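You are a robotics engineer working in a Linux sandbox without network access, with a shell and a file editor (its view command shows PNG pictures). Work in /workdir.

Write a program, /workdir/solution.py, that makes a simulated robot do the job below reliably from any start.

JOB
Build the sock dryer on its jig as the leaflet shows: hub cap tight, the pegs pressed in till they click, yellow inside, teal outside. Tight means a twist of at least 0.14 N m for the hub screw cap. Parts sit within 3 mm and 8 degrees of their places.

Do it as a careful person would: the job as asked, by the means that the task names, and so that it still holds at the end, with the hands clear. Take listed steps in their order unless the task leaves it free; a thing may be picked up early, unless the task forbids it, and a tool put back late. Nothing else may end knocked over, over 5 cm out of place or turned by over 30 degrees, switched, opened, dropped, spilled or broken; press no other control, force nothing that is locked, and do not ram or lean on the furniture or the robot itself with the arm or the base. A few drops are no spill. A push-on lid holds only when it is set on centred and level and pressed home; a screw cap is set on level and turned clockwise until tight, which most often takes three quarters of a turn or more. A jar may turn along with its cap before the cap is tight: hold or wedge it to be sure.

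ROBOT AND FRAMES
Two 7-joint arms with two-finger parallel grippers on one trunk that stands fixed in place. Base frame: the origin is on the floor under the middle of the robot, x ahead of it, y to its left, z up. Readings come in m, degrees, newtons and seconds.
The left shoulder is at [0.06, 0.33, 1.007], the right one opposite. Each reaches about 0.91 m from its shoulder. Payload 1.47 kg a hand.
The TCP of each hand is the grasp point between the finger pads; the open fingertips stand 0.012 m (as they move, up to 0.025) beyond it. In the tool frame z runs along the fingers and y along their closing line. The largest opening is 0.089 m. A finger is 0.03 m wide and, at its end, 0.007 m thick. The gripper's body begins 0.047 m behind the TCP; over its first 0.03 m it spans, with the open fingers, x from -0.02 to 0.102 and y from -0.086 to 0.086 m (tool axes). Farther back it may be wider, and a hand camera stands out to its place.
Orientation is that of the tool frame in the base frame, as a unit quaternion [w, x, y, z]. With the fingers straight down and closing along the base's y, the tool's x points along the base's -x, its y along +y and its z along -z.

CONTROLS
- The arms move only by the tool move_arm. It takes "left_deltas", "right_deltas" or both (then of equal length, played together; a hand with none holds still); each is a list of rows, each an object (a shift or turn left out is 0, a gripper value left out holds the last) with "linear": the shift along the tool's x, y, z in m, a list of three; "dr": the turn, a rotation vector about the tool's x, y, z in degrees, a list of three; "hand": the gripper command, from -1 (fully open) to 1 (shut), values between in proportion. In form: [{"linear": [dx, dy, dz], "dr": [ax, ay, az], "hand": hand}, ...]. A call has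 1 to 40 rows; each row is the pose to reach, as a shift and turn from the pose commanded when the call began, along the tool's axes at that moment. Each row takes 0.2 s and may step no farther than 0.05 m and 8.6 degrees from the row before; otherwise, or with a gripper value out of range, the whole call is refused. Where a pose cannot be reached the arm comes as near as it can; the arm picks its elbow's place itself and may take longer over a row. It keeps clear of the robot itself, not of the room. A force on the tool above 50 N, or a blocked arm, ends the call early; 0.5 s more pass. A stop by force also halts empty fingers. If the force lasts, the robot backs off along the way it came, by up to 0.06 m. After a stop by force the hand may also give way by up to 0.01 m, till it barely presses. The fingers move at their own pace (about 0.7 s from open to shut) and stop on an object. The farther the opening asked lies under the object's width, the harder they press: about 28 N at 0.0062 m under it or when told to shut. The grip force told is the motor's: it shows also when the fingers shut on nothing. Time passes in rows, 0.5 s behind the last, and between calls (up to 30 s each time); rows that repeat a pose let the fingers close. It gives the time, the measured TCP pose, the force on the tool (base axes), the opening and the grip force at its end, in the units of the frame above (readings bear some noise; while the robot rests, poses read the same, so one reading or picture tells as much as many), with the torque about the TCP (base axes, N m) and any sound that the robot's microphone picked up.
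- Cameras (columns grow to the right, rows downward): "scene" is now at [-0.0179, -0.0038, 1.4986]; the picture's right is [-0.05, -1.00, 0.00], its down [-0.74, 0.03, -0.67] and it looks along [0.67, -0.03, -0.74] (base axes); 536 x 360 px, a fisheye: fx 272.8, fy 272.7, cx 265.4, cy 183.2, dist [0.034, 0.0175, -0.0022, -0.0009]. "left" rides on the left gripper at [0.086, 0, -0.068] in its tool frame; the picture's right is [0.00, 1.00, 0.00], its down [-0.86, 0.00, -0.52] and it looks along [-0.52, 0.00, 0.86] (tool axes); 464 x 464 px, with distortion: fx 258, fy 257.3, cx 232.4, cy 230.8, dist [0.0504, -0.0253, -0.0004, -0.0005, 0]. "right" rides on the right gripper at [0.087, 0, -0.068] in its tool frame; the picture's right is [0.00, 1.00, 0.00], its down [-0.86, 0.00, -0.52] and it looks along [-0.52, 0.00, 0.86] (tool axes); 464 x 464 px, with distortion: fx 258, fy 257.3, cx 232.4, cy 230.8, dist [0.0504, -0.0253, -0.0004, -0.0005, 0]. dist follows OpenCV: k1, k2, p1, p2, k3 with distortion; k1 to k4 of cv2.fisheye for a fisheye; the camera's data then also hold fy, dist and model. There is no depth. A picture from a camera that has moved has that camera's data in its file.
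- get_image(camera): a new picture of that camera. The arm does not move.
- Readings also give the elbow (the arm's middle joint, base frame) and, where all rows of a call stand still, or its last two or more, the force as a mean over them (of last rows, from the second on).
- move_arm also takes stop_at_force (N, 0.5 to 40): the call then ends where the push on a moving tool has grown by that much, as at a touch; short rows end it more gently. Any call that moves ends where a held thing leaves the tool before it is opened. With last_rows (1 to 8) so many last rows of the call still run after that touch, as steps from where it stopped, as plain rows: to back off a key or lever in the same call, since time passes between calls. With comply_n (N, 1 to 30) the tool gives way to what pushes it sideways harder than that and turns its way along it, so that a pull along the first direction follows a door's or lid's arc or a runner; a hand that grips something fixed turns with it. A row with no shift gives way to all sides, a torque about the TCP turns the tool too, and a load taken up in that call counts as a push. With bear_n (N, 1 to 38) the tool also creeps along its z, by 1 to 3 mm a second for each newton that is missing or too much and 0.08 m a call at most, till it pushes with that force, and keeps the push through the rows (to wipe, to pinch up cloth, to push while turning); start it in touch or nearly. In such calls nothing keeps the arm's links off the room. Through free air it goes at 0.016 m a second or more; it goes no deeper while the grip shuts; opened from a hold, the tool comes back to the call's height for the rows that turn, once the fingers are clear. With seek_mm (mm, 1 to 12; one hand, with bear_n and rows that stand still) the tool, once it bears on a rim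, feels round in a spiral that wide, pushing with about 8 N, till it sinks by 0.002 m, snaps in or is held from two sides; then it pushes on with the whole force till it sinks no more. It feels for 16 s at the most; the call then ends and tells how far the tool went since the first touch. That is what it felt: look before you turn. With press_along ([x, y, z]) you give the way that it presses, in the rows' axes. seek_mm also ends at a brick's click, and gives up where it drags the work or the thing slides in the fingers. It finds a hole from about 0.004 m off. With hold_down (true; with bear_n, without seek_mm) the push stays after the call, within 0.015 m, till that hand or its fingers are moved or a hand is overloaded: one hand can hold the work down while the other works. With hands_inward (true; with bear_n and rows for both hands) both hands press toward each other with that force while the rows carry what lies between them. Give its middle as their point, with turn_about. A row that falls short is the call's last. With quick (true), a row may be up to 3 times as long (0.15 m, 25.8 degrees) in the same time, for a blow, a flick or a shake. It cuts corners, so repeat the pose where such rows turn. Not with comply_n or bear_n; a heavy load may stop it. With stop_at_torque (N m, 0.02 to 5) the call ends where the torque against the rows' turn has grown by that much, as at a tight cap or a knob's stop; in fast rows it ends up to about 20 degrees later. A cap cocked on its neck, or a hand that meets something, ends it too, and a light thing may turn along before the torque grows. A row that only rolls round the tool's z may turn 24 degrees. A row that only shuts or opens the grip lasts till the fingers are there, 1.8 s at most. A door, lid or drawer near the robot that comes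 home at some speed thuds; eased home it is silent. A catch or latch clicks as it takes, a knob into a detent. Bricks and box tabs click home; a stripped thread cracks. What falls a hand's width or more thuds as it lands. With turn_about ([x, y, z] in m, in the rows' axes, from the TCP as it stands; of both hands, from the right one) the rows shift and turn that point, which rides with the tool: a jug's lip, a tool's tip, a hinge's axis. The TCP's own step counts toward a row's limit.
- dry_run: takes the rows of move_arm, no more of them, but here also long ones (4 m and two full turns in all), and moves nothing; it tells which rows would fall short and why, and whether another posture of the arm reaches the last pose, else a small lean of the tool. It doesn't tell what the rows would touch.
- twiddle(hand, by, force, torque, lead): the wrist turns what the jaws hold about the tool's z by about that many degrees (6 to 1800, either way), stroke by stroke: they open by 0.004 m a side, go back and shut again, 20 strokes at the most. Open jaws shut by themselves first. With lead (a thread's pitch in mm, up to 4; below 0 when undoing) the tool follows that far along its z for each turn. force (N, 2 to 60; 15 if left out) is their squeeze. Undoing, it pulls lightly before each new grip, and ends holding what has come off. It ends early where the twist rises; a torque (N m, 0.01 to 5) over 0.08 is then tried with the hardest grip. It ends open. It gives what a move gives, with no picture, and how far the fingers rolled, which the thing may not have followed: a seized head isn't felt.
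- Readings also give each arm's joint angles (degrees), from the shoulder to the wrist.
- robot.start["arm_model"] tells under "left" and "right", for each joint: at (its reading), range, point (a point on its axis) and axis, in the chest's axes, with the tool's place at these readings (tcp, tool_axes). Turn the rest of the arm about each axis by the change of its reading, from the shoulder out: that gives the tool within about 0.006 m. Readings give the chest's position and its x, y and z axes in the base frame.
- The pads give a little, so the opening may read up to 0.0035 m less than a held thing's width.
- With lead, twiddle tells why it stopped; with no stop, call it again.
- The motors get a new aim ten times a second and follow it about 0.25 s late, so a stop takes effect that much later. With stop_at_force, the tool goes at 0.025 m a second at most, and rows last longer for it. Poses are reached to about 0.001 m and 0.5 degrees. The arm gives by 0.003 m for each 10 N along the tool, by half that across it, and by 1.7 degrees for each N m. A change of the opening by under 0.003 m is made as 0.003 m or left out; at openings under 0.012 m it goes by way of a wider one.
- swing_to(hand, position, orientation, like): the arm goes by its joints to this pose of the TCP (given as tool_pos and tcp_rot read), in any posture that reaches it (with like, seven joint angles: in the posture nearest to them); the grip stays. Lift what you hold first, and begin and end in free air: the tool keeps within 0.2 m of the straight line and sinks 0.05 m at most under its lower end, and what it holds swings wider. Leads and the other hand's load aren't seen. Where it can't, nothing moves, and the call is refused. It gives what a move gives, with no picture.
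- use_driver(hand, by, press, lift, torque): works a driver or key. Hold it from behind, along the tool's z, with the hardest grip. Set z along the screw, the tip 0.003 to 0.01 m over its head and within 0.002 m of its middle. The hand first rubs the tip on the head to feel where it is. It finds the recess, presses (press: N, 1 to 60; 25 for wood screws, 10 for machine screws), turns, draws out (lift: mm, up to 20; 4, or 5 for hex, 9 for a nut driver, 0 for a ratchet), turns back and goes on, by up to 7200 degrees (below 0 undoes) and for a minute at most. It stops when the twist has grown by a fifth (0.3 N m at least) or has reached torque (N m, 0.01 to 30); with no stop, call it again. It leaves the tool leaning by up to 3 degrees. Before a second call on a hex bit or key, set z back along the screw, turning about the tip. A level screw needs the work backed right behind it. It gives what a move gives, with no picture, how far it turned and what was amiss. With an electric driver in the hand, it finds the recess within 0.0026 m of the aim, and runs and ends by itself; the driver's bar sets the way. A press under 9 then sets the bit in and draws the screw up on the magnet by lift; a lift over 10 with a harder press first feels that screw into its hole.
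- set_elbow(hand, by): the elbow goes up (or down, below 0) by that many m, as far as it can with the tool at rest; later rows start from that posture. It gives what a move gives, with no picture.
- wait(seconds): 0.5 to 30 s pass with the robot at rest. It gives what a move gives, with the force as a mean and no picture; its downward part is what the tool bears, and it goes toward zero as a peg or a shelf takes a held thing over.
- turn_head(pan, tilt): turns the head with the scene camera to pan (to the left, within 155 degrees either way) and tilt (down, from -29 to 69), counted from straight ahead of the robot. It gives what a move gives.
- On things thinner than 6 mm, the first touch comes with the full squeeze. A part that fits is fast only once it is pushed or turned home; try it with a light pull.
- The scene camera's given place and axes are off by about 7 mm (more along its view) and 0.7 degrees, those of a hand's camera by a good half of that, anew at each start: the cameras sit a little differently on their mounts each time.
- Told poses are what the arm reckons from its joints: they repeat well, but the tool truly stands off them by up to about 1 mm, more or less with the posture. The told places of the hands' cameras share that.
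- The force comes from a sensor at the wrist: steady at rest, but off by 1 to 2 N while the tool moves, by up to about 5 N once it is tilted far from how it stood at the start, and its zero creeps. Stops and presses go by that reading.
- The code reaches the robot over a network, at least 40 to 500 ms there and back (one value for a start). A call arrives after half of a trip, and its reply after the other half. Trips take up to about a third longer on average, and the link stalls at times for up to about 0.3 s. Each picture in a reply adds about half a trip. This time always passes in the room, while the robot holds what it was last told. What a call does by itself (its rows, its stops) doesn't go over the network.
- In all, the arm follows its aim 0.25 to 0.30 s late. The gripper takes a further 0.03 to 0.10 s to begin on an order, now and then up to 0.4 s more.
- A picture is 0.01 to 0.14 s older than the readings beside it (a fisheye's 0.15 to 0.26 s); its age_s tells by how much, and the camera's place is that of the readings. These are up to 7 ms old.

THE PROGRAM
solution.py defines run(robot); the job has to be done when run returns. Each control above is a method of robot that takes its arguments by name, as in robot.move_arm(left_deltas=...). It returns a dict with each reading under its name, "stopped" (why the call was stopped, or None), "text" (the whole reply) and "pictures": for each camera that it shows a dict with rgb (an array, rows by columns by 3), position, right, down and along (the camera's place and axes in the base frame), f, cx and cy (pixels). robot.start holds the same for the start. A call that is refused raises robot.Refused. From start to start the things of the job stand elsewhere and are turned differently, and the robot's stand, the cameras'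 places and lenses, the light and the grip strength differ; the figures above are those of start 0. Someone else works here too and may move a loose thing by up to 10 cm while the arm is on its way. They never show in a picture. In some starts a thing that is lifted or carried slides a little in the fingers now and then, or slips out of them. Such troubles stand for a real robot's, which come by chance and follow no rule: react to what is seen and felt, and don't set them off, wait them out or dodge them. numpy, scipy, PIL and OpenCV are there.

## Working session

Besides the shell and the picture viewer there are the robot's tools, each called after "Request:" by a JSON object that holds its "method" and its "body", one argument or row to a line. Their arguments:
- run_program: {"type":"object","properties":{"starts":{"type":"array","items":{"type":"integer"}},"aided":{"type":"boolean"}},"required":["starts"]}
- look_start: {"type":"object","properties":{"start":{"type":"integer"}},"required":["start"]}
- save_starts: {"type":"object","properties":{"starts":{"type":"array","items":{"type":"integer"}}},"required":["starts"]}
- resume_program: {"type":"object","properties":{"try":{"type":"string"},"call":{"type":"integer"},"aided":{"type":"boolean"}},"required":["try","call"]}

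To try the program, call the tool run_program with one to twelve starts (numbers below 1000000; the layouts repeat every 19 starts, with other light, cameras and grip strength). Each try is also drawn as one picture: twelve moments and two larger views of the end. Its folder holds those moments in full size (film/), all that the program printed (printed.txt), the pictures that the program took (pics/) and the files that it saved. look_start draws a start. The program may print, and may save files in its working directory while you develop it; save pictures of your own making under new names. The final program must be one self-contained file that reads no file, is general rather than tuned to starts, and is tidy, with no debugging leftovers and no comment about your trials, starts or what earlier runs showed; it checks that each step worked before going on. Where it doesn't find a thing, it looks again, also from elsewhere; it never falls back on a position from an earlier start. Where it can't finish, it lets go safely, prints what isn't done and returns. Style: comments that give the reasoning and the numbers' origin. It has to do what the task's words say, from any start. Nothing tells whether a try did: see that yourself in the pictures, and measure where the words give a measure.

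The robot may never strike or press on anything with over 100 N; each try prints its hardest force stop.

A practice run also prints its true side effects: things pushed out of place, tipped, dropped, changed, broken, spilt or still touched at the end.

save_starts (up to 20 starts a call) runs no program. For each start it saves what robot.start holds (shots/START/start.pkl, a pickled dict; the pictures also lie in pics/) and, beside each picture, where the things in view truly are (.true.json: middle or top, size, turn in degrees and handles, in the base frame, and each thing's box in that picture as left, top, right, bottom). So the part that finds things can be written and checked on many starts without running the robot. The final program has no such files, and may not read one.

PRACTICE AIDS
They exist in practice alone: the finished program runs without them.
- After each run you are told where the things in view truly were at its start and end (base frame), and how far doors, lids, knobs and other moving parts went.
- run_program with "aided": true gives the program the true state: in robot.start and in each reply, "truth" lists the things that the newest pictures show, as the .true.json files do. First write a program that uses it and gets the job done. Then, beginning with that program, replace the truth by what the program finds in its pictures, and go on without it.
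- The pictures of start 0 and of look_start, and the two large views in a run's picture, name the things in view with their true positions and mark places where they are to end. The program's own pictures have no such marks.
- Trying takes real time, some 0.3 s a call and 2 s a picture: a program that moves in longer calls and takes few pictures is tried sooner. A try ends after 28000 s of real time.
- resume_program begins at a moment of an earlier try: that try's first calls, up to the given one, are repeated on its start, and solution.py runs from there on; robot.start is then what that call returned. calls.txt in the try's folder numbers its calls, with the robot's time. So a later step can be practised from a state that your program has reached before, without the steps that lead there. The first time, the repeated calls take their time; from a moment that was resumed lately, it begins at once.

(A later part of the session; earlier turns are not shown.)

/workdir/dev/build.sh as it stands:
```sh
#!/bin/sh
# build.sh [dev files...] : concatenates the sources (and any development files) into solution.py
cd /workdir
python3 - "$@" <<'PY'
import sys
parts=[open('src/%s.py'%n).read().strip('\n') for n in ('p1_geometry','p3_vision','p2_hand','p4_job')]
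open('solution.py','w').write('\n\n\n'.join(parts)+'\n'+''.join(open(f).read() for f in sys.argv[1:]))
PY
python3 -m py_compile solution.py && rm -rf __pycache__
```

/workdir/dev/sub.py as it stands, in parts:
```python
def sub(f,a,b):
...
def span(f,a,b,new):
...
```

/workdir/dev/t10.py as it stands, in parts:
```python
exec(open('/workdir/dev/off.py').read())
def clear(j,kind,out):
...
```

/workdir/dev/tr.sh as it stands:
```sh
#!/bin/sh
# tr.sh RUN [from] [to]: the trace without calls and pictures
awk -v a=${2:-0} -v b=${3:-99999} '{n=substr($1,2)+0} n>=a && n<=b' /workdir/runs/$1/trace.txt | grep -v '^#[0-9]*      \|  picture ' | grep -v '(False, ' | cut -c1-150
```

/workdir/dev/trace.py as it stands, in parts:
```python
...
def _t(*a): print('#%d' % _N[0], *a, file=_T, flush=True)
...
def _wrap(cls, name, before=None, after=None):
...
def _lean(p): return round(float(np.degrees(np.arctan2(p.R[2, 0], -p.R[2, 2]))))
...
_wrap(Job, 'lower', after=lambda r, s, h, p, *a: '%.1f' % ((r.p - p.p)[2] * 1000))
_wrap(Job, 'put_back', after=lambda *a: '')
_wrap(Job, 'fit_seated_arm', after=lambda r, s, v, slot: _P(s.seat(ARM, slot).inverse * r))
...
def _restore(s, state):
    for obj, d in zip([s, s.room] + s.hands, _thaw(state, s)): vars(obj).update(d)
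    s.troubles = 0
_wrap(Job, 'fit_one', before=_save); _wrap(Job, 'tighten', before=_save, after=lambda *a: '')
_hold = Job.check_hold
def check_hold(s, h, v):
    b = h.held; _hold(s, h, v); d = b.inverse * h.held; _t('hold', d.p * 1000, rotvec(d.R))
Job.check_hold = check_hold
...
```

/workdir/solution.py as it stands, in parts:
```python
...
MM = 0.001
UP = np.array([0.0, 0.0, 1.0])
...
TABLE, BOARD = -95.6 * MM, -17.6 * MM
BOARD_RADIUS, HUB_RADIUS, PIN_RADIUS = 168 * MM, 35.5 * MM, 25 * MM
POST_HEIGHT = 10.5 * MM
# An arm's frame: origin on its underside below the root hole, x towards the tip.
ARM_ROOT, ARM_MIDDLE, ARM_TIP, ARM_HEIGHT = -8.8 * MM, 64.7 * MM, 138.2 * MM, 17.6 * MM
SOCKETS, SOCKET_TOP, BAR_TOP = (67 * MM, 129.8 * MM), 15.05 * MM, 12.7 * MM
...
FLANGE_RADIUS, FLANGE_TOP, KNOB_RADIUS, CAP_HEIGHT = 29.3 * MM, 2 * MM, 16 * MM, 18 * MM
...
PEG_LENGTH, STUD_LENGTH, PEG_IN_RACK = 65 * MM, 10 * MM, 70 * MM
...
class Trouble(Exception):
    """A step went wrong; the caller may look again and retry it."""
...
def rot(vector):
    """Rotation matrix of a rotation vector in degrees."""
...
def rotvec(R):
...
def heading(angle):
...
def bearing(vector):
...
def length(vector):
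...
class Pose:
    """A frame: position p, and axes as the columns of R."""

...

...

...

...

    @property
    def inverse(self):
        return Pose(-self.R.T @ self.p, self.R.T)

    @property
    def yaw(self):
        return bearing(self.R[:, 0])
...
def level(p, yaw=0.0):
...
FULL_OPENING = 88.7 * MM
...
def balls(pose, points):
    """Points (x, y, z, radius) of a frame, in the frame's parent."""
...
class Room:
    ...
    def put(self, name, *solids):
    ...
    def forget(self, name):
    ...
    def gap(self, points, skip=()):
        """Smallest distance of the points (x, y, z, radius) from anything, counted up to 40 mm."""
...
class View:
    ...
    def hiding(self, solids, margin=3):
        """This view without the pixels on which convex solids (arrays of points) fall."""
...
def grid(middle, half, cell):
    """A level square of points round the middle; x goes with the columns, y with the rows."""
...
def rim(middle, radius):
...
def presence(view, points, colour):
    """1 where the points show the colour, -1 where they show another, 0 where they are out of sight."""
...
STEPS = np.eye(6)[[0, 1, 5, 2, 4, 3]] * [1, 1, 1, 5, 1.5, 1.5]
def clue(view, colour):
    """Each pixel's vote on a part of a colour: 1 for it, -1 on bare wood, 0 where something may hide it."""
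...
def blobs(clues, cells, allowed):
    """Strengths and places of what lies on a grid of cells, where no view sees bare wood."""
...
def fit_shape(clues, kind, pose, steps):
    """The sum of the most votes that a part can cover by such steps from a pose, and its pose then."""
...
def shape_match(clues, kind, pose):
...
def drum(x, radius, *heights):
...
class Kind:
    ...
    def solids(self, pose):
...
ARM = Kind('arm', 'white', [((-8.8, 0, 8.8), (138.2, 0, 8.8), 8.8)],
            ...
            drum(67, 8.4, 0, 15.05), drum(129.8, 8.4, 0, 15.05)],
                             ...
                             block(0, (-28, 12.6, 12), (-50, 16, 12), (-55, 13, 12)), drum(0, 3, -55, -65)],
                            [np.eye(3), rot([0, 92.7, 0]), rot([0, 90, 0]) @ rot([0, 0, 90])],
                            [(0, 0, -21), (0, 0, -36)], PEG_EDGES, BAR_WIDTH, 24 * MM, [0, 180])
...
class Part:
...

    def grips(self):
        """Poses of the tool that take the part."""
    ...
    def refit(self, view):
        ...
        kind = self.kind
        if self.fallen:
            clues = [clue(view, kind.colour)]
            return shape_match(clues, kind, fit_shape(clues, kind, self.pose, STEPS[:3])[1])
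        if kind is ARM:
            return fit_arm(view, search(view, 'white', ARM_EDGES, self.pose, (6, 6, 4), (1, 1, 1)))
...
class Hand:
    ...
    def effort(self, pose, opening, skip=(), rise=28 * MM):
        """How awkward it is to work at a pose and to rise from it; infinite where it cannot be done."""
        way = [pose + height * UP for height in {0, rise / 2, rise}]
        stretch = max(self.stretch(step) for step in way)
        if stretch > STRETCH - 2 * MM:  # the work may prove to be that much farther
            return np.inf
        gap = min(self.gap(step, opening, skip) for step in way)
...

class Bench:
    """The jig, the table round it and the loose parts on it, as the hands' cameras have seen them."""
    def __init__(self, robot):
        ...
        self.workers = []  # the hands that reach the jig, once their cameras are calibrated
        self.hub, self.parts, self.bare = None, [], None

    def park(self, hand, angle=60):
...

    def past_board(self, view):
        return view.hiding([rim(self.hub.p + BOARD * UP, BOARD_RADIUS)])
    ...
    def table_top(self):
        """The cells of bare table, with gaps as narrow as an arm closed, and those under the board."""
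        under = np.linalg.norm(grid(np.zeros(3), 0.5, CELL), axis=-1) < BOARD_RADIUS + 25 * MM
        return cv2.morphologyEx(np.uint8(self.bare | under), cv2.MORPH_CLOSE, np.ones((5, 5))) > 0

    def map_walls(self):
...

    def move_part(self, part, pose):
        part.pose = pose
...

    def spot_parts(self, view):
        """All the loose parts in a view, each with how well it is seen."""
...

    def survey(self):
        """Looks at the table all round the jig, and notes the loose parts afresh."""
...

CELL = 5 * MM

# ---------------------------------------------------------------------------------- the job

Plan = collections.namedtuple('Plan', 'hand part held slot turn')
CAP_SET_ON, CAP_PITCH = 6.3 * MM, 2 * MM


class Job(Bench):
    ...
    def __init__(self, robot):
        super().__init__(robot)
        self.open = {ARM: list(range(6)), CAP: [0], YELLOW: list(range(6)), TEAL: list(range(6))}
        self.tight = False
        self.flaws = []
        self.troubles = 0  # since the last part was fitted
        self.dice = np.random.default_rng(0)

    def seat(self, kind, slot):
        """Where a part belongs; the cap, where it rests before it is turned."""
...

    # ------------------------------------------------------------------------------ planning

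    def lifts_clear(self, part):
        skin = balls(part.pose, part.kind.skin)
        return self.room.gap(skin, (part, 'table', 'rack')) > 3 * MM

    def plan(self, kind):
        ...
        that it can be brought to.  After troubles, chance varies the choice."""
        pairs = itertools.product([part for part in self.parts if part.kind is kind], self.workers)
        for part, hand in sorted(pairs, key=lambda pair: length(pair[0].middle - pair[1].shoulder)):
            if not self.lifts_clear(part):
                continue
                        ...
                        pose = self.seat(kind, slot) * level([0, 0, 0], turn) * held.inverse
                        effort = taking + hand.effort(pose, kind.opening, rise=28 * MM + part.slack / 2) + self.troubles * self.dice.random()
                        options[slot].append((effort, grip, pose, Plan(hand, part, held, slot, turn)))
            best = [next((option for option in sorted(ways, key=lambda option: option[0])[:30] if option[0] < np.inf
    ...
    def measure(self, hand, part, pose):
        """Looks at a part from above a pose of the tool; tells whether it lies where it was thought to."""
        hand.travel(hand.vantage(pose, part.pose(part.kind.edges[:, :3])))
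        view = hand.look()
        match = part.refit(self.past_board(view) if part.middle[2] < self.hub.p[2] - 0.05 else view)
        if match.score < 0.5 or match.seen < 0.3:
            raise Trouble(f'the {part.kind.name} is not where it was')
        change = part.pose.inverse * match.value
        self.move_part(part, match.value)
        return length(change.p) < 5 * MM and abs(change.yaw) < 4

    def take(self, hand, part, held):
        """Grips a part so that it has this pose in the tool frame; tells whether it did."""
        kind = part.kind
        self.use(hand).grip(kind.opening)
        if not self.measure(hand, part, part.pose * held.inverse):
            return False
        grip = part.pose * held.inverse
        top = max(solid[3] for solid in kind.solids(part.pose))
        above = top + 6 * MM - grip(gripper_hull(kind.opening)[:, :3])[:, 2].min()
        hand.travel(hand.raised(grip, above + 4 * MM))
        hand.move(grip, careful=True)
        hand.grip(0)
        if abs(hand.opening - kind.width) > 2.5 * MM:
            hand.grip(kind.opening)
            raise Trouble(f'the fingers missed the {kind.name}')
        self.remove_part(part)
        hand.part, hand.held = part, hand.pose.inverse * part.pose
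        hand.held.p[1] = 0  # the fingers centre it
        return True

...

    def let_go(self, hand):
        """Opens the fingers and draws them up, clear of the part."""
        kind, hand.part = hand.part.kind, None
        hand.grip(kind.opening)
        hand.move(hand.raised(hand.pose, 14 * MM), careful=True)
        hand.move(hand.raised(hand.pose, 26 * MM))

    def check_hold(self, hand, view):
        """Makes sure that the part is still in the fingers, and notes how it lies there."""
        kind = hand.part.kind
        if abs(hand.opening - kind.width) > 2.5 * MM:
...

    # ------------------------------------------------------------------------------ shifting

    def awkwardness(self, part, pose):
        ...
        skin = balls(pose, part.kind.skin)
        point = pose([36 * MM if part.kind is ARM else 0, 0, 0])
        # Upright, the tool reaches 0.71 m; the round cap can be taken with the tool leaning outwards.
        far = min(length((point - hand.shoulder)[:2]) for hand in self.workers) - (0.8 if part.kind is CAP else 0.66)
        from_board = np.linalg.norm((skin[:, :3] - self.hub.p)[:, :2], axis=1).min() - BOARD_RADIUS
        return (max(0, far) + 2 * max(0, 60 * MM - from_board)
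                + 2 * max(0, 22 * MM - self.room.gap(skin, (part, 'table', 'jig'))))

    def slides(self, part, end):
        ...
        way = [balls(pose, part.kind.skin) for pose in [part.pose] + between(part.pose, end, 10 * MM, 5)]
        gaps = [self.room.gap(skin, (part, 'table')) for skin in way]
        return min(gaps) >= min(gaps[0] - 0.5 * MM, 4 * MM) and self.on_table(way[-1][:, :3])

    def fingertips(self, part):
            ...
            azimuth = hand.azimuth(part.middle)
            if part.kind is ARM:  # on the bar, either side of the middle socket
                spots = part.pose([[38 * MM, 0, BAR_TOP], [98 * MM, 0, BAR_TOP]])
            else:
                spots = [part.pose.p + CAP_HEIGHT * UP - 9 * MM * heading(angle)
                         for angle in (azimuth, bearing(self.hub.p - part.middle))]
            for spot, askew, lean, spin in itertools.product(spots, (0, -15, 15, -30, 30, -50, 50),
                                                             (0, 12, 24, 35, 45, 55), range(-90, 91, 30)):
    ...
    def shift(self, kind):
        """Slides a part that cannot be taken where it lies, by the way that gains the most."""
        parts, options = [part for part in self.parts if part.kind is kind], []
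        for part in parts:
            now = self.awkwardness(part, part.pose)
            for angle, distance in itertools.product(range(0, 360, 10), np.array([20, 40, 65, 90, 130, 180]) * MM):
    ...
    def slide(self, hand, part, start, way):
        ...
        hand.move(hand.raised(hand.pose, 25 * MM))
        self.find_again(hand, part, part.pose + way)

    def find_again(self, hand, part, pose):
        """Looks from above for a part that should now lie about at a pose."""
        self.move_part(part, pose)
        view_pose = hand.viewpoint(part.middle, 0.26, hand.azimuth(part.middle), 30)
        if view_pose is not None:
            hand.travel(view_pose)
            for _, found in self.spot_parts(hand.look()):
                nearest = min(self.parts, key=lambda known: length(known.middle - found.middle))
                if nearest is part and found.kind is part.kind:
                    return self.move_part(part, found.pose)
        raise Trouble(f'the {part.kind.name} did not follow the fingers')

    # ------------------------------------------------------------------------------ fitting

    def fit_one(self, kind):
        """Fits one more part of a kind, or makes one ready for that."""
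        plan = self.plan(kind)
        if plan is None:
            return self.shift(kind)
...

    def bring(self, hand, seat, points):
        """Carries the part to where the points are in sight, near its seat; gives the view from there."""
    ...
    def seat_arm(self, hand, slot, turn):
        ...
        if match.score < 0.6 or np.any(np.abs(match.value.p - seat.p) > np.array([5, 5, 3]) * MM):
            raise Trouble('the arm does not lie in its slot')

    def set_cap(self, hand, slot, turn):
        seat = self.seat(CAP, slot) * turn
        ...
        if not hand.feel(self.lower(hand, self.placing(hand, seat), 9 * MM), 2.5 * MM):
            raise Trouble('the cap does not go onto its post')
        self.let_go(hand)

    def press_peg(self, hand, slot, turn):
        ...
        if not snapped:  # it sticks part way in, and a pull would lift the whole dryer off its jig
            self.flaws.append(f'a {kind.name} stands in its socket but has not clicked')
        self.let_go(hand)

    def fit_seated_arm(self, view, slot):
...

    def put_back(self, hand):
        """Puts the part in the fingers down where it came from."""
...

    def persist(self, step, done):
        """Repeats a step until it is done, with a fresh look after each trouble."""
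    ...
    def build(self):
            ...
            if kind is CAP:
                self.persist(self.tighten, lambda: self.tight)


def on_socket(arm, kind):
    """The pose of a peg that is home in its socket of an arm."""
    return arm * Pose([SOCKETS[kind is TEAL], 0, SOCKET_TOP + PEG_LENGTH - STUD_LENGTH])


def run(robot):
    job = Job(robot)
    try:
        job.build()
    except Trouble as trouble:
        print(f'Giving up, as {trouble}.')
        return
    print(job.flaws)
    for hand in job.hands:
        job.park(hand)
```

```bash
cd /workdir && cat > /tmp/ed.py <<'E'
exec(open('/workdir/dev/sub.py').read())
sub('v', '''[np.eye(3), rot([0, 92.7, 0]), rot([0, 90, 0]) @ rot([0, 0, 90])],''',
 '''[rot([0, pitch, 0]) @ rot([0, 0, spin])
                             for pitch, spin in ((0, 0), (92.7, 0), (92.7, 180), (90, 90), (90, -90))],''')
sub('v', '''    @property
    def slack(self):''', '''    @property
    def skin(self):
        return balls(self.pose, self.kind.skin)

    @property
    def slack(self):''')
sub('j', '''CELL = 5 * MM

# ---------------------------------------------------------------------------------- the job

Plan = collections.namedtuple('Plan', 'hand part held slot turn')
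CAP_SET_ON, CAP_PITCH = 6.3 * MM, 2 * MM
''', '''# ---------------------------------------------------------------------------------- the job

Plan = collections.namedtuple('Plan', 'hand part held slot turn')
''')
sub('j', '''class Bench:''', '''CELL = 5 * MM  # of the map of the table


class Bench:''')
sub('g', '''POST_HEIGHT = 10.5 * MM''', '''POST_HEIGHT, CAP_SET_ON = 10.5 * MM, 6.3 * MM''')
sub('j', '''        self.hub, self.parts, self.bare = None, [], None
''', '''        self.hub, self.bare = None, None
        self.parts, self.holes = [], []  # the loose parts, and where pegs stand or stood in their rack
        self.open = {ARM: list(range(6)), CAP: [0], YELLOW: list(range(6)), TEAL: list(range(6))}  # slots to fill

    def seat(self, kind, slot):
        """Where a part belongs; the cap, where it rests before it is turned."""
        if kind is CAP:
            return self.hub + CAP_SET_ON * UP
        arm = self.hub * level(BOARD * UP + PIN_RADIUS * heading(60 * slot), 60 * slot)
        return arm if kind is ARM else on_socket(arm, kind)
''')
span('j', '''        self.open = {ARM: list(range(6)), CAP: [0], YELLOW: list(range(6)), TEAL: list(range(6))}
        self.tight''', '''    # ------------------------------------------------------------------------------ planning''', '''        self.tight = False
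        self.flaws = []
        self.troubles = 0  # since the last part was fitted
        self.dice = np.random.default_rng(0)

''')
span('j', '''    def move_part(self, part, pose):''', '''    def spot_parts''', '''    def loose(self, kind):
        return [part for part in self.parts if part.kind is kind]

    def on_board(self, part):
        return part.middle[2] > self.hub.p[2] + BOARD - 10 * MM

    def move_part(self, part, pose):
        part.pose = pose
        if part not in self.parts:
            self.parts.append(part)
        self.room.put(part, *part.kind.solids(pose))

    def remove_part(self, part):
        self.parts.remove(part)
        self.room.forget(part)

    def showing(self, view, part):
        """A view without what may hide a part, or be taken for it."""
        others = [other for other in self.parts if other is not part]
        others += [Part(kind, self.seat(kind, slot)) for kind, slots in self.open.items()
                   for slot in range(1 if kind is CAP else 6) if slot not in slots]
        alike = [other.skin[:, :3] for other in others if other.kind.colour == part.kind.colour]
        if part.kind is ARM:
            alike.append(self.hub(drum(0, HUB_RADIUS / MM, BOARD / MM, POST_HEIGHT / MM)))
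        view = view.hiding(alike) if part.fallen else view
        return view if self.on_board(part) else self.past_board(view)

''')
span('j', '''    def survey(self):''', '''# ---------------------------------------------------------------------------------- the job''', '''    def look_at(self, target, distance, turn=0, lean=30):
        """The nearest hand's view of a target, or None.  At a lean of 30 its camera looks straight down."""
        hand = min(self.workers, key=lambda hand: length(hand.shoulder - target))
        pose = hand.viewpoint(target, distance, hand.azimuth(target) + turn, lean)
        if pose is not None:
            self.use(hand).grip(FULL_OPENING)
            hand.travel(pose)
            return hand.look()

    def survey(self):
        """Looks at the table all round the jig, and notes the loose parts afresh; gives the views."""
        self.room.put('unseen', (self.hub.p, self.hub.p, 0.5, self.hub.p[2]))
        views = []
        for angle in (-135, -90, -50, 135, 90, 50):
            if view := self.look_at(self.frame(0.28 * heading(angle)), 0.32):
                self.map_table(view)
                views.append(view)
        for part in list(self.parts):
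            self.remove_part(part)
        for _, part in sorted((pair for view in views for pair in self.spot_parts(view)), key=lambda pair: -pair[0]):
            # From one side, a peg that lies may look like one that stands; from another, there is only wood.
            line = part.pose(np.linspace(0, -48 * MM, 7)[:, None] * UP)[None]
            ghost = part.stands and any(presence(view, line, 'wood').mean() > 0.5 for view in views)
            others = set(self.room.solids) - set(self.parts) | {'table'}
            if not ghost and self.room.gap(np.r_[part.middle, 0][None], others) > 0:
                self.move_part(part, part.pose)
                if part.stands:
                    self.note_hole(part)
        self.room.forget('unseen')
        return views

    def note_hole(self, peg):
        self.holes = [hole for hole in self.holes if length(hole - peg.pose.p) > 20 * MM] + [peg.pose.p]
        # The rack is a plate 16 mm high that reaches 25 mm beyond the pegs; its corners a little farther.
        self.room.put('rack', *[(hole, hole, 35 * MM, self.room.table + 17 * MM) for hole in self.holes])

    def seek(self, kind, views):
        """Searches the views for a missing part, in any attitude, and looks closer at the likeliest places."""
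        found = []
        for height, allowed in ((0, self.table_top()), (BOARD - TABLE, self.within(BOARD_RADIUS + 10 * MM))):
            sample_part = Part(kind, self.frame * Pose(height * UP, rot([90, 0, 0])))
            clues = [clue(self.showing(view, sample_part), kind.colour) for view in views]
            found += blobs(clues, self.cells(height), allowed)
        return any(self.examine(kind, place) for _, place in sorted(found, key=lambda blob: -blob[0])[:3])

    def examine(self, kind, place):
        """Looks from several sides at a place on the table or the board; tells whether such a part lies there."""
        self.room.put('unseen', (place, place, 90 * MM, place[2] + 35 * MM))
        sample_part = Part(kind, Pose(place, rot([90, 0, 0])))
        views = [self.look_at(place, 0.22, turn, lean) or self.look_at(place, 0.3, turn, lean)
                 for turn, lean in ((0, 30), (0, 0), (-75, 55), (0, 55), (75, 55))]
        self.room.forget('unseen')
        clues = [clue(self.showing(view, sample_part), kind.colour) for view in views if view]
        if len(clues) < 2:
            return False
        match = spot_fallen(clues, kind, place)
        if match.score < 0.6 or match.seen < 0.3:
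            return False
        self.move_part(Part(kind, match.value), match.value)
        return True


''')
sub('j', '''        under = np.linalg.norm(grid(np.zeros(3), 0.5, CELL), axis=-1) < BOARD_RADIUS + 25 * MM
        return cv2.morphologyEx(np.uint8(self.bare | under), cv2.MORPH_CLOSE, np.ones((5, 5))) > 0
''', '''        top = self.bare | self.within(BOARD_RADIUS + 25 * MM)
        return cv2.morphologyEx(np.uint8(top), cv2.MORPH_CLOSE, np.ones((5, 5))) > 0
''')
sub('j', '''    def past_board(self, view):''', '''    def within(self, radius):
        return np.linalg.norm(self.cells(0) - self.frame.p, axis=-1) < radius

    def past_board(self, view):''')
# cleaner: showing(view, kind, place)
span('j', '''    def on_board(self, part):''', '''    def move_part''', '''    def on_board(self, point):
        return point[2] > self.hub.p[2] + BOARD - 10 * MM

''')
span('j', '''    def showing(self, view, part):''', '''    def spot_parts''', '''    def showing(self, view, place):
        """A view without the board, if that may hide a place."""
        return view if self.on_board(place) else self.past_board(view)

    def clues(self, views, kind, place):
        """What views tell of a missing part at the level of a place; known things of its colour do not count."""
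        known = self.parts + [Part(other, self.seat(other, slot)) for other, slots in self.open.items()
                              for slot in range(1 if other is CAP else 6) if slot not in slots]
        alike = [part.skin[:, :3] for part in known if part.kind.colour == kind.colour]
        if kind is ARM:
            alike.append(self.hub(drum(0, HUB_RADIUS / MM, BOARD / MM, POST_HEIGHT / MM)))
        return [clue(self.showing(view, place).hiding(alike), kind.colour) for view in views]

''')
sub('j', '''            sample_part = Part(kind, self.frame * Pose(height * UP, rot([90, 0, 0])))
            clues = [clue(self.showing(view, sample_part), kind.colour) for view in views]
            found += blobs(clues, self.cells(height), allowed)
''', '''            found += blobs(self.clues(views, kind, self.frame(height * UP)), self.cells(height), allowed)
''')
sub('j', '''        sample_part = Part(kind, Pose(place, rot([90, 0, 0])))
''', '')
sub('j', '''        clues = [clue(self.showing(view, sample_part), kind.colour) for view in views if view]
''', '''        clues = self.clues(list(filter(None, views)), kind, place)
''')
sub('v', '''        if self.fallen:
            clues = [clue(view, kind.colour)]
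            return shape_match(clues, kind, fit_shape(clues, kind, self.pose, STEPS[:3])[1])
''', '')
sub('j', '''        hand.travel(hand.vantage(pose, part.pose(part.kind.edges[:, :3])))
        view = hand.look()
        match = part.refit(self.past_board(view) if part.middle[2] < self.hub.p[2] - 0.05 else view)
        if match.score < 0.5 or match.seen < 0.3:
            raise Trouble(f'the {part.kind.name} is not where it was')
        change = part.pose.inverse * match.value
        self.move_part(part, match.value)
        return length(change.p) < 5 * MM and abs(change.yaw) < 4
''', '''        kind = part.kind
        hand.travel(hand.vantage(pose, part.pose(kind.corners if part.fallen else kind.edges[:, :3])))
        view = hand.look()
        self.remove_part(part)
        if part.fallen:
            clues = self.clues([view], kind, part.middle)
            match = shape_match(clues, kind, fit_shape(clues, kind, part.pose, STEPS[:3])[1])
        else:
            match = part.refit(self.showing(view, part.middle))
        change, there = part.pose.inverse * match.value, match.score > 0.5 and match.seen > 0.3
        self.move_part(part, match.value if there else part.pose)
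        if not there:
            raise Trouble(f'the {kind.name} is not where it was')
        if part.stands and not part.fallen:
            self.note_hole(part)
        return length(change.p) < 5 * MM and length(rotvec(change.R)) < 4
''')
sub('j', '''        if abs(hand.opening - kind.width) > 2.5 * MM:
            hand.grip(kind.opening)
            raise Trouble(f'the fingers missed the {kind.name}')
        self.remove_part(part)
        hand.part, hand.held = part, hand.pose.inverse * part.pose
        hand.held.p[1] = 0  # the fingers centre it
''', '''        if not part.fills(hand.opening):
            hand.grip(kind.opening)
            raise Trouble(f'the fingers missed the {kind.name}')
        self.remove_part(part)
        hand.part, hand.held = part, hand.pose.inverse * part.pose
        hand.held.p[1] -= hand.held(kind.handles[0])[1]  # the fingers centre it
''')
sub('v', '''    def grips(self):''', '''    def fills(self, opening):
        """Whether the fingers may be holding the part; a fallen one perhaps across its corners."""
        return -2.5 * MM < opening - self.kind.width < (6.5 if self.fallen else 2.5) * MM

    def grips(self):''')
sub('j', '''        if abs(hand.opening - kind.width) > 2.5 * MM:
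            raise Trouble(f'the {kind.name} has slipped''', '''        if not hand.part.fills(hand.opening):
            raise Trouble(f'the {kind.name} has slipped''')
span('j', '''    def let_go(self, hand):''', '''    def check_hold''', '''    def let_go(self, hand):
        """Opens the fingers and draws them up, clear of the part; if one is under it, back first."""
        kind, hand.part = hand.part.kind, None
        hand.grip(kind.opening)
        if abs(hand.pose.R[2, 1]) > 0.7:
            hand.move(hand.pose * Pose(-35 * MM * UP), careful=True)
        hand.move(hand.raised(hand.pose, 14 * MM), careful=True)
        hand.move(hand.raised(hand.pose, 26 * MM))

''')
sub('j', '''        skin = balls(part.pose, part.kind.skin)
        return self.room.gap(skin, (part, 'table', 'rack')) > 3 * MM
''', '''        return self.room.gap(part.skin, (part, 'table', 'rack', self.on_board(part.middle) and 'jig')) > 3 * MM
''')
sub('j', '''        pairs = itertools.product([part for part in self.parts if part.kind is kind], self.workers)
''', '''        pairs = itertools.product(self.loose(kind), self.workers)
''')
sub('j', '''            if not self.lifts_clear(part):''', '''            if part.fallen or not self.lifts_clear(part):''')
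sub('j', '''                        effort = taking + hand.effort(pose, kind.opening, rise=28 * MM + part.slack / 2) + self.troubles * self.dice.random()
''', '''                        effort = (taking + hand.effort(pose, kind.opening, rise=28 * MM + part.slack / 2)
                                  + self.troubles * self.dice.random())
''')
sub('j', '''    # ------------------------------------------------------------------------------ shifting
''', '''    # ------------------------------------------------------------------------------ fallen parts

    def ways(self, part, grips, goals):
        """Hands, holds and goals by which a part can be carried to one of the goals; easy ones first."""
        opening = part.kind.opening
        takings = [(hand.effort(grip, opening, [part]) + self.troubles * self.dice.random(), hand, grip)
                   for hand in self.workers for grip in grips]
        for taking, hand, grip in sorted(takings, key=lambda option: option[0]):
            if taking < np.inf and hand.posture(grip) is not None:
                held = grip.inverse * part.pose
                efforts = [hand.effort(goal * held.inverse, opening, [part]) for goal in goals]
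                for index in np.argsort(efforts)[:8]:
                    if efforts[index] < np.inf and hand.posture(goals[index] * held.inverse) is not None:
                        yield hand, held, goals[index]

    def roomy(self, part, poses, skip=()):
        """Those of the poses at which a part would have room for the fingers all round it."""
        return [pose for pose in poses
                if self.room.gap(balls(pose, part.kind.skin), (part, 'table', *skip)) > 20 * MM]

    def in_rack(self, peg):
        return self.roomy(peg, [level(hole, yaw) for hole in self.holes for yaw in range(0, 360, 20)], ['rack'])

    def rightings(self, part):
        """Poses that are a quarter turn nearer to upright than that of a part on its side or its back.

        A peg is stood in the rack.  An arm is rolled, which brings one finger under it; so it is laid on
        the board with its tip end, from 78 mm on, out over the rim."""
        if part.askew or not part.fallen:
            return []
        if part.kind in PEGS:
            return self.in_rack(part)
        rests = ARM.rests[1:3] if part.rest is ARM.rests[3] else ARM.rests[:1]
        middle = BOARD_RADIUS - 78 * MM + ARM_MIDDLE
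        return self.roomy(part, [level(self.hub.p + BOARD * UP + middle * heading(angle), angle) * rest
                                 for angle in range(0, 360, 10) for rest in rests], ['jig'])

    def spots(self, part):
        """Poses in easy reach at which a part can rest in the attitude that it has."""
        if part.stands:
            return self.in_rack(part)
        poses = [level(place, yaw) * part.rest for place in self.cells(0)[::12, ::12].reshape(-1, 3)
                 for yaw in range(0, 360, 30) if self.on_table(place[None])]
        return [pose for pose in poses
                if self.awkwardness(part, pose) == 0 and self.on_table(pose(part.kind.corners))]

    def leads_on(self, part, goal):
        """Whether a part could be brought a step farther from a goal."""
        pose, kind = part.pose, part.kind
        self.move_part(part, goal)
        if part.fallen:
            ways = self.ways(part, part.rough_grips(), self.rightings(part))
        else:
            ways = self.ways(part, part.grips(), [self.seat(kind, slot) * level([0, 0, 0], turn)
                                                  for slot in self.open[kind] for turn in kind.turns])
        way = next(ways, None)
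        self.move_part(part, pose)
        return way is not None

    def relay(self, part):
        """Rights a part, or carries it to where it can be righted or taken; tells whether there was a way."""
        under = self.room.gap(part.skin, set(self.room.solids) - {'jig'} | {'table'}) < 3 * MM
        if under and not self.on_board(part.middle):
            return False
        for goals in (self.rightings, self.spots):
            ways = itertools.islice(self.ways(part, part.rough_grips(), goals(part)), 40)
            for hand, held, goal in ways:
                if self.leads_on(part, goal):
                    if self.take(hand, part, held):
                        askew = part.askew
                        hand.move(hand.aim + 28 * MM * UP, careful=True)
                        self.set_down(hand, goal)
                        if askew:  # then it is not known how it lay in the fingers
                            self.find_again(hand, part, goal)
                    return True
        return False

    def set_down(self, hand, goal):
        """Puts the part in the fingers down loose, at a goal on the table or the board, or in the rack."""
        part, pose = hand.part, goal * hand.held.inverse
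        if not Part(part.kind, goal).stands:
            hand.touch(self.lower(hand, pose, 16 * MM), 4 * MM)
        elif not any(hand.feel(self.lower(hand, pose + aside * MM * pose.R[:, 1], STUD_LENGTH + 6 * MM), 6 * MM)
                     for aside in (0, 2, -2)):  # a hole takes a stud that is up to 1.5 mm off
            raise Trouble(f'the {part.kind.name} does not go into the rack')
        self.let_go(hand)
        self.move_part(part, goal)

    # ------------------------------------------------------------------------------ shifting
''')
sub('j', '''        point = pose([36 * MM if part.kind is ARM else 0, 0, 0])
''', '''        point = pose(part.kind.handles[0])
''')
sub('j', '''        from_board = np.linalg.norm((skin[:, :3] - self.hub.p)[:, :2], axis=1).min() - BOARD_RADIUS
        return (max(0, far) + 2 * max(0, 60 * MM - from_board)
''', '''        from_board = np.linalg.norm((skin[:, :3] - self.hub.p)[:, :2], axis=1).min() - BOARD_RADIUS
        return (max(0, far) + (0 if self.on_board(point) else 2 * max(0, 60 * MM - from_board))
''')
sub('j', '''        gaps = [self.room.gap(skin, (part, 'table')) for skin in way]
        return min(gaps) >= min(gaps[0] - 0.5 * MM, 4 * MM) and self.on_table(way[-1][:, :3])
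''', '''        on_board = self.on_board(part.middle)
        gaps = [self.room.gap(skin, (part, 'table', on_board and 'jig')) for skin in way]
        stays = (length((end(part.kind.middle) - self.hub.p)[:2]) < BOARD_RADIUS - 20 * MM if on_board
                 else self.on_table(way[-1][:, :3]))
        return stays and min(gaps) >= min(gaps[0] - 0.5 * MM, 4 * MM)
''')
sub('j', '''            if part.kind is ARM:  # on the bar, either side of the middle socket
                spots = part.pose([[38 * MM, 0, BAR_TOP], [98 * MM, 0, BAR_TOP]])
            else:
                spots = [part.pose.p + CAP_HEIGHT * UP - 9 * MM * heading(angle)
                         for angle in (azimuth, bearing(self.hub.p - part.middle))]
''', '''            if part.kind is CAP:
                spots = [part.pose.p + CAP_HEIGHT * UP - 9 * MM * heading(angle)
                         for angle in (azimuth, bearing(self.hub.p - part.middle))]
            else:
                spots = part.pose(part.kind.handles) + BAR_TOP / 2 * UP
''')
sub('j', '''        parts, options = [part for part in self.parts if part.kind is kind], []
        for part in parts:
''', '''        parts, options = self.loose(kind), []
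        for part in (part for part in parts if not part.stands):
''')
span('j', '''    def find_again(self''', '''    # ------------------------------------------------------------------------------ fitting''', '''    def find_again(self, hand, part, pose):
        """Looks for a part that should now lie about at a pose."""
        self.move_part(part, pose)
        on_board = self.on_board(part.middle)
        if part.fallen or on_board:
            self.remove_part(part)
            if self.examine(part.kind, np.r_[part.middle[:2], self.hub.p[2] + (BOARD if on_board else TABLE)]):
                return
        elif view := self.look_at(part.middle, 0.26):
            for _, found in self.spot_parts(view):
                nearest = min(self.parts, key=lambda known: length(known.middle - found.middle))
                if nearest is part and found.kind is part.kind:
                    return self.move_part(part, found.pose)
        raise Trouble(f'the {part.kind.name} is not where it was put')

''')
sub('j', '''        self.find_again(hand, part, part.pose + way)''', '''        self.find_again(part, part.pose + way)''')
sub('j', '''self.find_again(hand, part, goal)''', '''self.find_again(part, goal)''')
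sub('j', '''def find_again(self, hand, part, pose)''', '''def find_again(self, part, pose)''')
span('j', '''        plan = self.plan(kind)
''', '''    def bring(self''', '''        if any(self.relay(part) for part in self.loose(kind) if part.fallen):
            return
        plan = self.plan(kind)
        if plan is None:
            if not any(self.relay(part) for part in self.loose(kind)
                       if not part.fallen and (part.stands or self.on_board(part.middle))):
                self.shift(kind)
        elif self.take(plan.hand, plan.part, plan.held):
            self.lift(plan.hand)
            fitter = {ARM: self.seat_arm, CAP: self.set_cap}.get(kind, self.press_peg)
            fitter(plan.hand, plan.slot, level([0, 0, 0], plan.turn))

    def note_fitted(self, kind, slot):
        self.open[kind].remove(slot)
        self.troubles = 0
        self.room.put((kind, slot), *kind.solids(self.seat(kind, slot)))

''')
sub('j', '''            raise Trouble('the arm does not lie in its slot')
''', '''            raise Trouble('the arm does not lie in its slot')
        self.note_fitted(ARM, slot)
''')
sub('j', '''            raise Trouble('the cap does not go onto its post')
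''', '''            raise Trouble('the cap does not go onto its post')
        self.note_fitted(CAP, slot)
''')
sub('j', '''has not clicked')
''', '''has not clicked')
        self.note_fitted(kind, slot)
''')
span('j', '''    def put_back(self, hand):''', '''    def persist(''', '''    def free(self, hand):
        """Takes a hand back from what it touches, and puts down what it holds: if it can, where that came from."""
        hand.aim = hand.pose
        if hand.part is not None and not hand.part.fills(hand.opening):
            hand.part = None
        if hand.part is None and hand.reading('grip_force') > 5:
            hand.grip(hand.opening + 12 * MM)
        if hand.gap(hand.pose, hand.opening, load=hand.load) < 20 * MM:
            hand.move(hand.raised(hand.pose, 30 * MM), careful=True)
        if hand.part is not None:
            try:
                self.set_down(hand, hand.part.pose)
            except Trouble:
                if hand.part is None or not hand.part.fills(hand.opening):
                    raise
                hand.touch(Pose(np.r_[hand.pose.p[:2], self.room.table], hand.pose.R), 0)
                self.let_go(hand)

    def recover(self):
        """After a trouble, frees the hands and looks at everything afresh."""
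        for hand in self.workers:
            self.free(hand)
        views = self.survey()
        missing = [kind for kind, slots in self.open.items() for _ in range(len(slots) - len(self.loose(kind)))]
        if missing:  # then the board and the table before it count too
            views += filter(None, [self.look_at(self.frame([x, y, BOARD - TABLE]), 0.3)
                                   for x, y in ((-0.2, -0.08), (0, -0.08), (0, 0.08), (-0.2, 0.08))])
        for kind in missing[:3]:
            self.seek(kind, views)

''')
span('j', '''def run(robot):''', None, '''def run(robot):
    job = Job(robot)
    try:
        job.build()
    except Trouble as trouble:
        print(f'Giving up, as {trouble}.')
    job.withdraw()
    undone = job.undone()
    print(f'Not done: {"; ".join(undone)}.' if undone else 'The sock dryer is built.')
''')
sub('j', '''                self.persist(self.tighten, lambda: self.tight)
''', '''                self.persist(self.tighten, lambda: self.tight)

    def withdraw(self):
        """Leaves the hands empty and clear of the work."""
        for hand in self.hands:
            try:
                self.free(hand)
                self.park(hand)
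            except Trouble as trouble:
                print(f'The {hand.side} hand stays where it is, as {trouble}.')

    def undone(self):
        return ([f'{len(slots)} x {kind.name} still to be fitted' for kind, slots in self.open.items() if slots]
                + ['the cap is not tight'] * (not self.tight) + self.flaws)
''')
sub('h', '''        way = [pose + height * UP for height in {0, rise / 2, rise}]
        stretch = max(self.stretch(step) for step in way)
        if stretch > STRETCH - 2 * MM:  # the work may prove to be that much farther
''', '''        way = [pose + height * UP for height in {0, rise / 2, rise}]
        stretch = max(self.stretch(step) for step in way)
        if pose.R[2, 2] > 0.1 or stretch > STRETCH - 2 * MM:  # the work may prove to be that much farther
''')
sub('t', '''_wrap(Job, 'put_back', after=lambda *a: '')''', '''def _Q(p): return '%s %s rest%d%s yaw %.0f' % (p.kind.name, p.middle * 1000, p.kind.rests.index(p.rest), ' askew %s' % p.pose.R[2] if p.askew else '', bearing(p.pose.R @ p.kind.axis) if not p.stands else p.pose.yaw)
_wrap(Job, 'set_down', before=lambda s, h, g: (_Q(Part(h.part.kind, g)), h.side, _lean(h.part.pose * h.held.inverse), _lean(g * h.held.inverse), h.opening))
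_wrap(Job, 'relay', after=lambda r, s, p: r)
_wrap(Bench, 'examine', after=lambda r, s, k, pl: (pl * 1000, r and _Q(s.parts[-1])))
_spot = spot_fallen
def spot_fallen(c, k, p):
    t = time.process_time(); m = _spot(c, k, p); _t('spot_fallen', len(c), '%.2f %.2f %.0fs' % (m.score, m.seen, time.process_time() - t)); return m''')
sub('t', '''    s.troubles = 0
''', '''    s.troubles = 0
    for p in s.parts if not s.holes else []:
        if p.stands: s.holes.append(p.pose.p)
    if 'holes' not in dict(state[1][0][1]): s.holes = [np.r_[r[:2], s.room.table + PEG_IN_RACK] for r in s.room.solids['rack']]
''')
E
python3 /tmp/ed.py && dev/build.sh dev/trace.py && python3 -m pyflakes solution.py 2>&1 | head
```

```text
python3.13: No module named pyflakes
```

```bash
cd /workdir && cat > dev/t12.py <<'E'
# offline: routes for fallen parts.  t12.py RUN CALL KIND N [seed]
exec(open('/workdir/dev/off.py').read())
run, call, kind, N = sys.argv[1], int(sys.argv[2]), dict(a=ARM, c=CAP, y=YELLOW, t=TEAL)[sys.argv[3]], int(sys.argv[4])
rng = np.random.default_rng(int(sys.argv[5]) if len(sys.argv) > 5 else 0)
j = job(run, call); j.holes = [np.r_[r[:2], j.room.table + PEG_IN_RACK] for r in j.room.solids['rack']]
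def lean(p): return round(float(np.degrees(np.arctan2(p.R[2, 0], -p.R[2, 2]))))
def Q(p): return '%s r%d/%.0f' % (np.int32(p.middle * 1000), p.kind.rests.index(p.rest), bearing(p.pose.R @ p.kind.axis) if not p.stands else p.pose.yaw)
log = []
class Done(Exception): pass
def take(s, h, p, held):
    h.part, h.held = p, held; log.append('%s%d' % (h.side[0], lean(p.pose * held.inverse))); return True
def set_down(s, h, g): p = h.part; h.part = None; s.move_part(p, g); log.append(Q(p))
def slide(s, h, p, st, w): s.move_part(p, p.pose + w); log.append('slide ' + Q(p))
def lift(s, h): h.part = None; raise Done
Job.take, Job.set_down, Job.slide, Job.lift = take, set_down, slide, lift
Hand.move = lambda *a, **k: None; Job.use = lambda s, h: h
part = min(j.loose(kind), key=lambda p: p.middle[0])
others = [p for p in j.loose(kind) if p is not part]
j.loose = lambda k: [part]
ok = 0
for i in range(N):
    while True:
        board = rng.random() < 0.35
        r = rng.uniform(0.05, 0.16) if board else rng.uniform(0.15, 0.4)
        place = j.frame(r * heading(rng.uniform(0, 360) if board else rng.uniform(50, 150) * (1 if kind is ARM else -1)) + board * (BOARD - TABLE) * UP)
        pose = level(place, rng.uniform(0, 360)) * kind.rests[rng.integers(kind is not CAP, len(kind.rests))]
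        if j.room.gap(balls(pose, kind.skin), (part, 'table', 'jig')) > 0 and j.on_table(pose(kind.corners)): break
    j.move_part(part, pose); log[:] = [Q(part)]; t = time.time(); res = 'LOOP'
    try:
        for _ in range(7): j.fit_one(kind)
    except Done: res = 'ok'; ok += 1
    except Trouble as e: res = 'FAIL'
    print(res, '%.0fs' % (time.time() - t), ' '.join(log), flush=True)
print(ok, N)
E
nproc; for s in 1 2 3; do (timeout 550 python3 dev/t12.py 037_start67 517 t 5 $s > /tmp/o$s 2>&1 &) ; done; sleep 200; cat /tmp/o1 /tmp/o2 /tmp/o3 | cut -c1-170
```

```text
2
Traceback (most recent call last):
  File "/workdir/dev/t12.py", line 30, in <module>
    for _ in range(7): j.fit_one(kind)
                       ~~~~~~~~~^^^^^^
  File "<string>", line 565, in fit_one
  File "<string>", line 282, in plan
  File "<string>", line 273, in lifts_clear
  File "<string>", line 185, in gap
ValueError: The truth value of an array with more than one element is ambiguous. Use a.any() or a.all()
Traceback (most recent call last):
  File "/workdir/dev/t12.py", line 30, in <module>
    for _ in range(7): j.fit_one(kind)
                       ~~~~~~~~~^^^^^^
  File "<string>", line 565, in fit_one
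  File "<string>", line 282, in plan
  File "<string>", line 273, in lifts_clear
  File "<string>", line 185, in gap
ValueError: The truth value of an array with more than one element is ambiguous. Use a.any() or a.all()
Traceback (most recent call last):
  File "/workdir/dev/t12.py", line 30, in <module>
    for _ in range(7): j.fit_one(kind)
                       ~~~~~~~~~^^^^^^
  File "<string>", line 569, in fit_one
  File "<string>", line 521, in shift
  File "<string>", line 486, in slides
  File "<string>", line 185, in gap
ValueError: The truth value of an array with more than one element is ambiguous. Use a.any() or a.all()
```

```bash
cd /workdir && cat > /tmp/ed.py <<'E'
exec(open('/workdir/dev/sub.py').read())
sub('j', '''(part, 'table', 'rack', self.on_board(part.middle) and 'jig'))''', '''(part, 'rack', *self.under(part)))''')
sub('j', '''        on_board = self.on_board(part.middle)
        gaps = [self.room.gap(skin, (part, 'table', on_board and 'jig')) for skin in way]
        stays = (length((end(part.kind.middle) - self.hub.p)[:2]) < BOARD_RADIUS - 20 * MM if on_board
                 else self.on_table(way[-1][:, :3]))
''', '''        gaps = [self.room.gap(skin, (part, *self.under(part))) for skin in way]
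        stays = (length((end(part.kind.middle) - self.hub.p)[:2]) < BOARD_RADIUS - 20 * MM
                 if self.on_board(part.middle) else self.on_table(way[-1][:, :3]))
''')
sub('j', '''    def move_part(self''', '''    def under(self, part):
        return ('table', 'jig') if self.on_board(part.middle) else ('table',)

    def move_part(self''')
sub('j', '''        under = self.room.gap(part.skin, set(self.room.solids) - {'jig'} | {'table'}) < 3 * MM
        if under and not self.on_board(part.middle):
            return False
''', '''        if self.room.gap(part.skin, {*self.room.solids, *self.under(part)} - {'jig'} | {*self.under(part)}) < 3 * MM:
            return False  # it reaches under the board
''')
sub('j', '''{*self.room.solids, *self.under(part)} - {'jig'} | {*self.under(part)}''', '''set(self.room.solids) - {'jig'} | set(self.under(part))''')
E
python3 /tmp/ed.py; export OMP_NUM_THREADS=1 OPENBLAS_NUM_THREADS=1; for s in 1 2; do timeout 500 python3 dev/t12.py 037_start67 517 t 7 $s > /tmp/o$s 2>&1 & done; wait; cat /tmp/o1 /tmp/o2 | cut -c1-170
```

```text
ok 7s [ 892 -311  737] r1/162 r52 [558 304 737] r1/-120 l-30 [ 658 -227  762] r0/-40 r60
ok 6s [773 107 813] r4/-35 slide [773 147 813] r4/-35 l52 [ 604 -227  762] r0/-80 r60
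ok 15s [ 559 -202  735] r3/-127 slide [ 552 -184  735] r3/-127 r0 [ 526 -357  735] r3/150 r-30 [ 658 -227  762] r0/100 r60
ok 12s [ 847 -288  735] r4/109 slide [ 802 -410  735] r4/109 r30 [558 304 735] r4/-120 l-15 [ 658 -227  762] r0/-120 r60
ok 12s [ 855 -132  735] r4/52 slide [ 841 -170  735] r4/52 slide [ 841 -350  735] r4/52 r42 [ 603 -311  762] r0/20 r60
ok 8s [ 889 -316  735] r3/-6 r30 [ 708 -409  735] r3/-0 r42 [ 603 -311  762] r0/-160 r60
ok 13s [736 162 815] r2/119 slide [756 165 815] r2/119 l15 [618 306 737] r2/180 l-30 [ 658 -227  762] r0/140 r60
7 7
ok 14s [745 -44 815] r2/-147 slide [ 768 -105  815] r2/-147 r15 [ 526 -357  737] r2/150 r-30 [ 658 -311  762] r0/180 r60
ok 14s [ 828 -126  735] r3/-81 slide [ 844 -215  735] r3/-81 slide [ 812 -392  735] r3/-81 slide [ 684 -415  735] r3/-81 r-30 [ 658 -227  762] r0/100 r60
ok 8s [ 843 -227  735] r3/-24 r30 [ 708 -409  735] r3/-0 r42 [ 603 -311  762] r0/-160 r60
ok 8s [ 736 -164  735] r3/4 slide [ 556 -164  735] r3/4 l-15 [ 658 -227  762] r0/60 r60
FAIL 1s [ 803 -119  737] r2/-107
ok 2s [ 515 -148  737] r1/121 r-30 [ 658 -311  762] r0/0 r60
ok 8s [ 749 -116  815] r1/-175 r15 [ 526 -357  737] r1/150 r-30 [ 658 -311  762] r0/0 r60
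6 7
```

```bash
cd /workdir && grep 'STATE.*\(arm\|cap\)' runs/037_start67/trace.txt | awk '{printf "%s:%s ", $4, $5}'; echo; export OMP_NUM_THREADS=1 OPENBLAS_NUM_THREADS=1; A=$(grep 'STATE.*arm' runs/037_start67/trace.txt | awk '{print $4}'); timeout 550 python3 dev/t12.py 037_start67 $(echo $A | cut -d' ' -f2) a 6 1 > /tmp/o1 2>&1 & timeout 550 python3 dev/t12.py 037_start67 $(echo $A | awk '{print $NF}') a 6 2 > /tmp/o2 2>&1; wait; cat /tmp/o1 /tmp/o2 | cut -c1-190
```

```text
56:arm 81:arm 106:arm 130:arm 153:arm 177:arm 193:arm 216:cap 230:cap 
ok 8s [862 386 737] r1/-18 l42 [ 523 -297  737] r1/-90 r52 [576 -46 816] r0/-150 r10
ok 1s [582  -6 815] r2/119 l52 [632 164 816] r0/120 l-20
ok 1s [773 107 815] r3/145 l52 [632 164 815] r2/120 l52 [632 164 816] r0/120 l-20
ok 8s [571 345 737] r1/-30 l0 [555 364 737] r1/60 l52 [557   3 816] r0/-170 l-20
ok 8s [604  53 815] r2/22 r0 [ 521 -237  737] r2/90 l52 [632 164 816] r0/120 l-20
ok 0s [859 391 737] r2/174 l52 [632 164 816] r0/120 l-20
6 6
ok 0s [814 197 737] r2/99 slide [698 335 737] r2/99 l52 [632 164 816] r0/120 l0
ok 1s [821 298 737] r3/156 l52 [632 164 815] r2/120 l52 [632 164 816] r0/120 l0
ok 6s [720 227 737] r3/-176 slide [687 283 737] r3/-176 l52 [632 164 815] r2/120 l52 [632 164 816] r0/120 l0
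ok 9s [790 187 737] r2/73 slide [700 343 737] r2/73 l0 [678 309 737] r2/180 l52 [632 164 816] r0/120 l0
ok 1s [634 379 737] r3/-111 l52 [632 164 815] r2/120 l52 [632 164 816] r0/120 l0
ok 15s [642 327 737] r2/-23 l0 [678 309 737] r2/180 l52 [632 164 816] r0/120 l0
6 6
```

```bash
cd /workdir && cat > dev/e19.py <<'E'

# emulated slip-outs: the fingers open in mid-swing, once before each fitted part
_RNG = np.random.default_rng(SEED); _DUE = [True]; _LEFT = [COUNT]
_swing, _noted, _bring = Hand.swing, Job.note_fitted, Job.bring
_IN = [False]
def bring(s, *a):
    _IN[0] = True
    try: return _bring(s, *a)
    finally: _IN[0] = False
def noted(s, *a):
    _DUE[0] = True; _noted(s, *a)
    if _LEFT[0] <= 0 and STOP: raise Trouble2
class Trouble2(Exception): pass
def swing(h, pose, joints, halvings=3):
    if not (_IN[0] and _DUE[0] and h.part and _LEFT[0] > 0): return _swing(h, pose, joints, halvings)
    _DUE[0] = False; _LEFT[0] -= 1
    now = h.reading('joint angles'); f = _RNG.uniform(0.15, 0.95); mid = now + f * (joints - now)
    _swing(h, h.forward(mid)[0], mid)
    way = (pose.p - h.pose.p) * [1, 1, 0]; way = way / length(way) * 0.008
    if ROLL:
        h.move(h.raised(h.aim, 0.04)); a = h.aim; h.move(Pose(a.p, rot(heading(a.yaw) * _RNG.choice([-1, 1]) * _RNG.uniform(0, 60)) @ a.R))
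    _t('DROP', h.part.kind.name, h.pose(h.held.p) * 1000)
    h.play([h.aim + way * i for i in (1, 2, 3)], 0.06); h.grip(0)
    raise Trouble('emulated slip')
Hand.swing, Job.note_fitted, Job.bring = swing, noted, bring
_build = Job.build
def build(s):
    try: _build(s)
    except Trouble2: pass
Job.build = build
E
cat > dev/drop.sh <<'E'
#!/bin/sh
# drop.sh RUN CALL SEED COUNT ROLL : builds a resume with emulated drops
printf '\nSEED, COUNT, ROLL, STOP = %s, %s, %s, True\n' $3 $4 $5 > /tmp/par.py
cd /workdir && python3 dev/resume.py $1 $2 /tmp/par.py dev/e19.py
E
cat > dev/ev.sh <<'E'
#!/bin/sh
# ev.sh RUN [a b]: drop-related events
/workdir/dev/tr.sh $1 $2 $3 | grep -E 'DROP|TROUBLE|examine|spot_fallen|set_down|slide|relay -> False|press|tighten' | cut -c1-135
E
chmod +x dev/drop.sh dev/ev.sh; dev/drop.sh 037_start67 517 1 6 0
```

```text
(no output)
```

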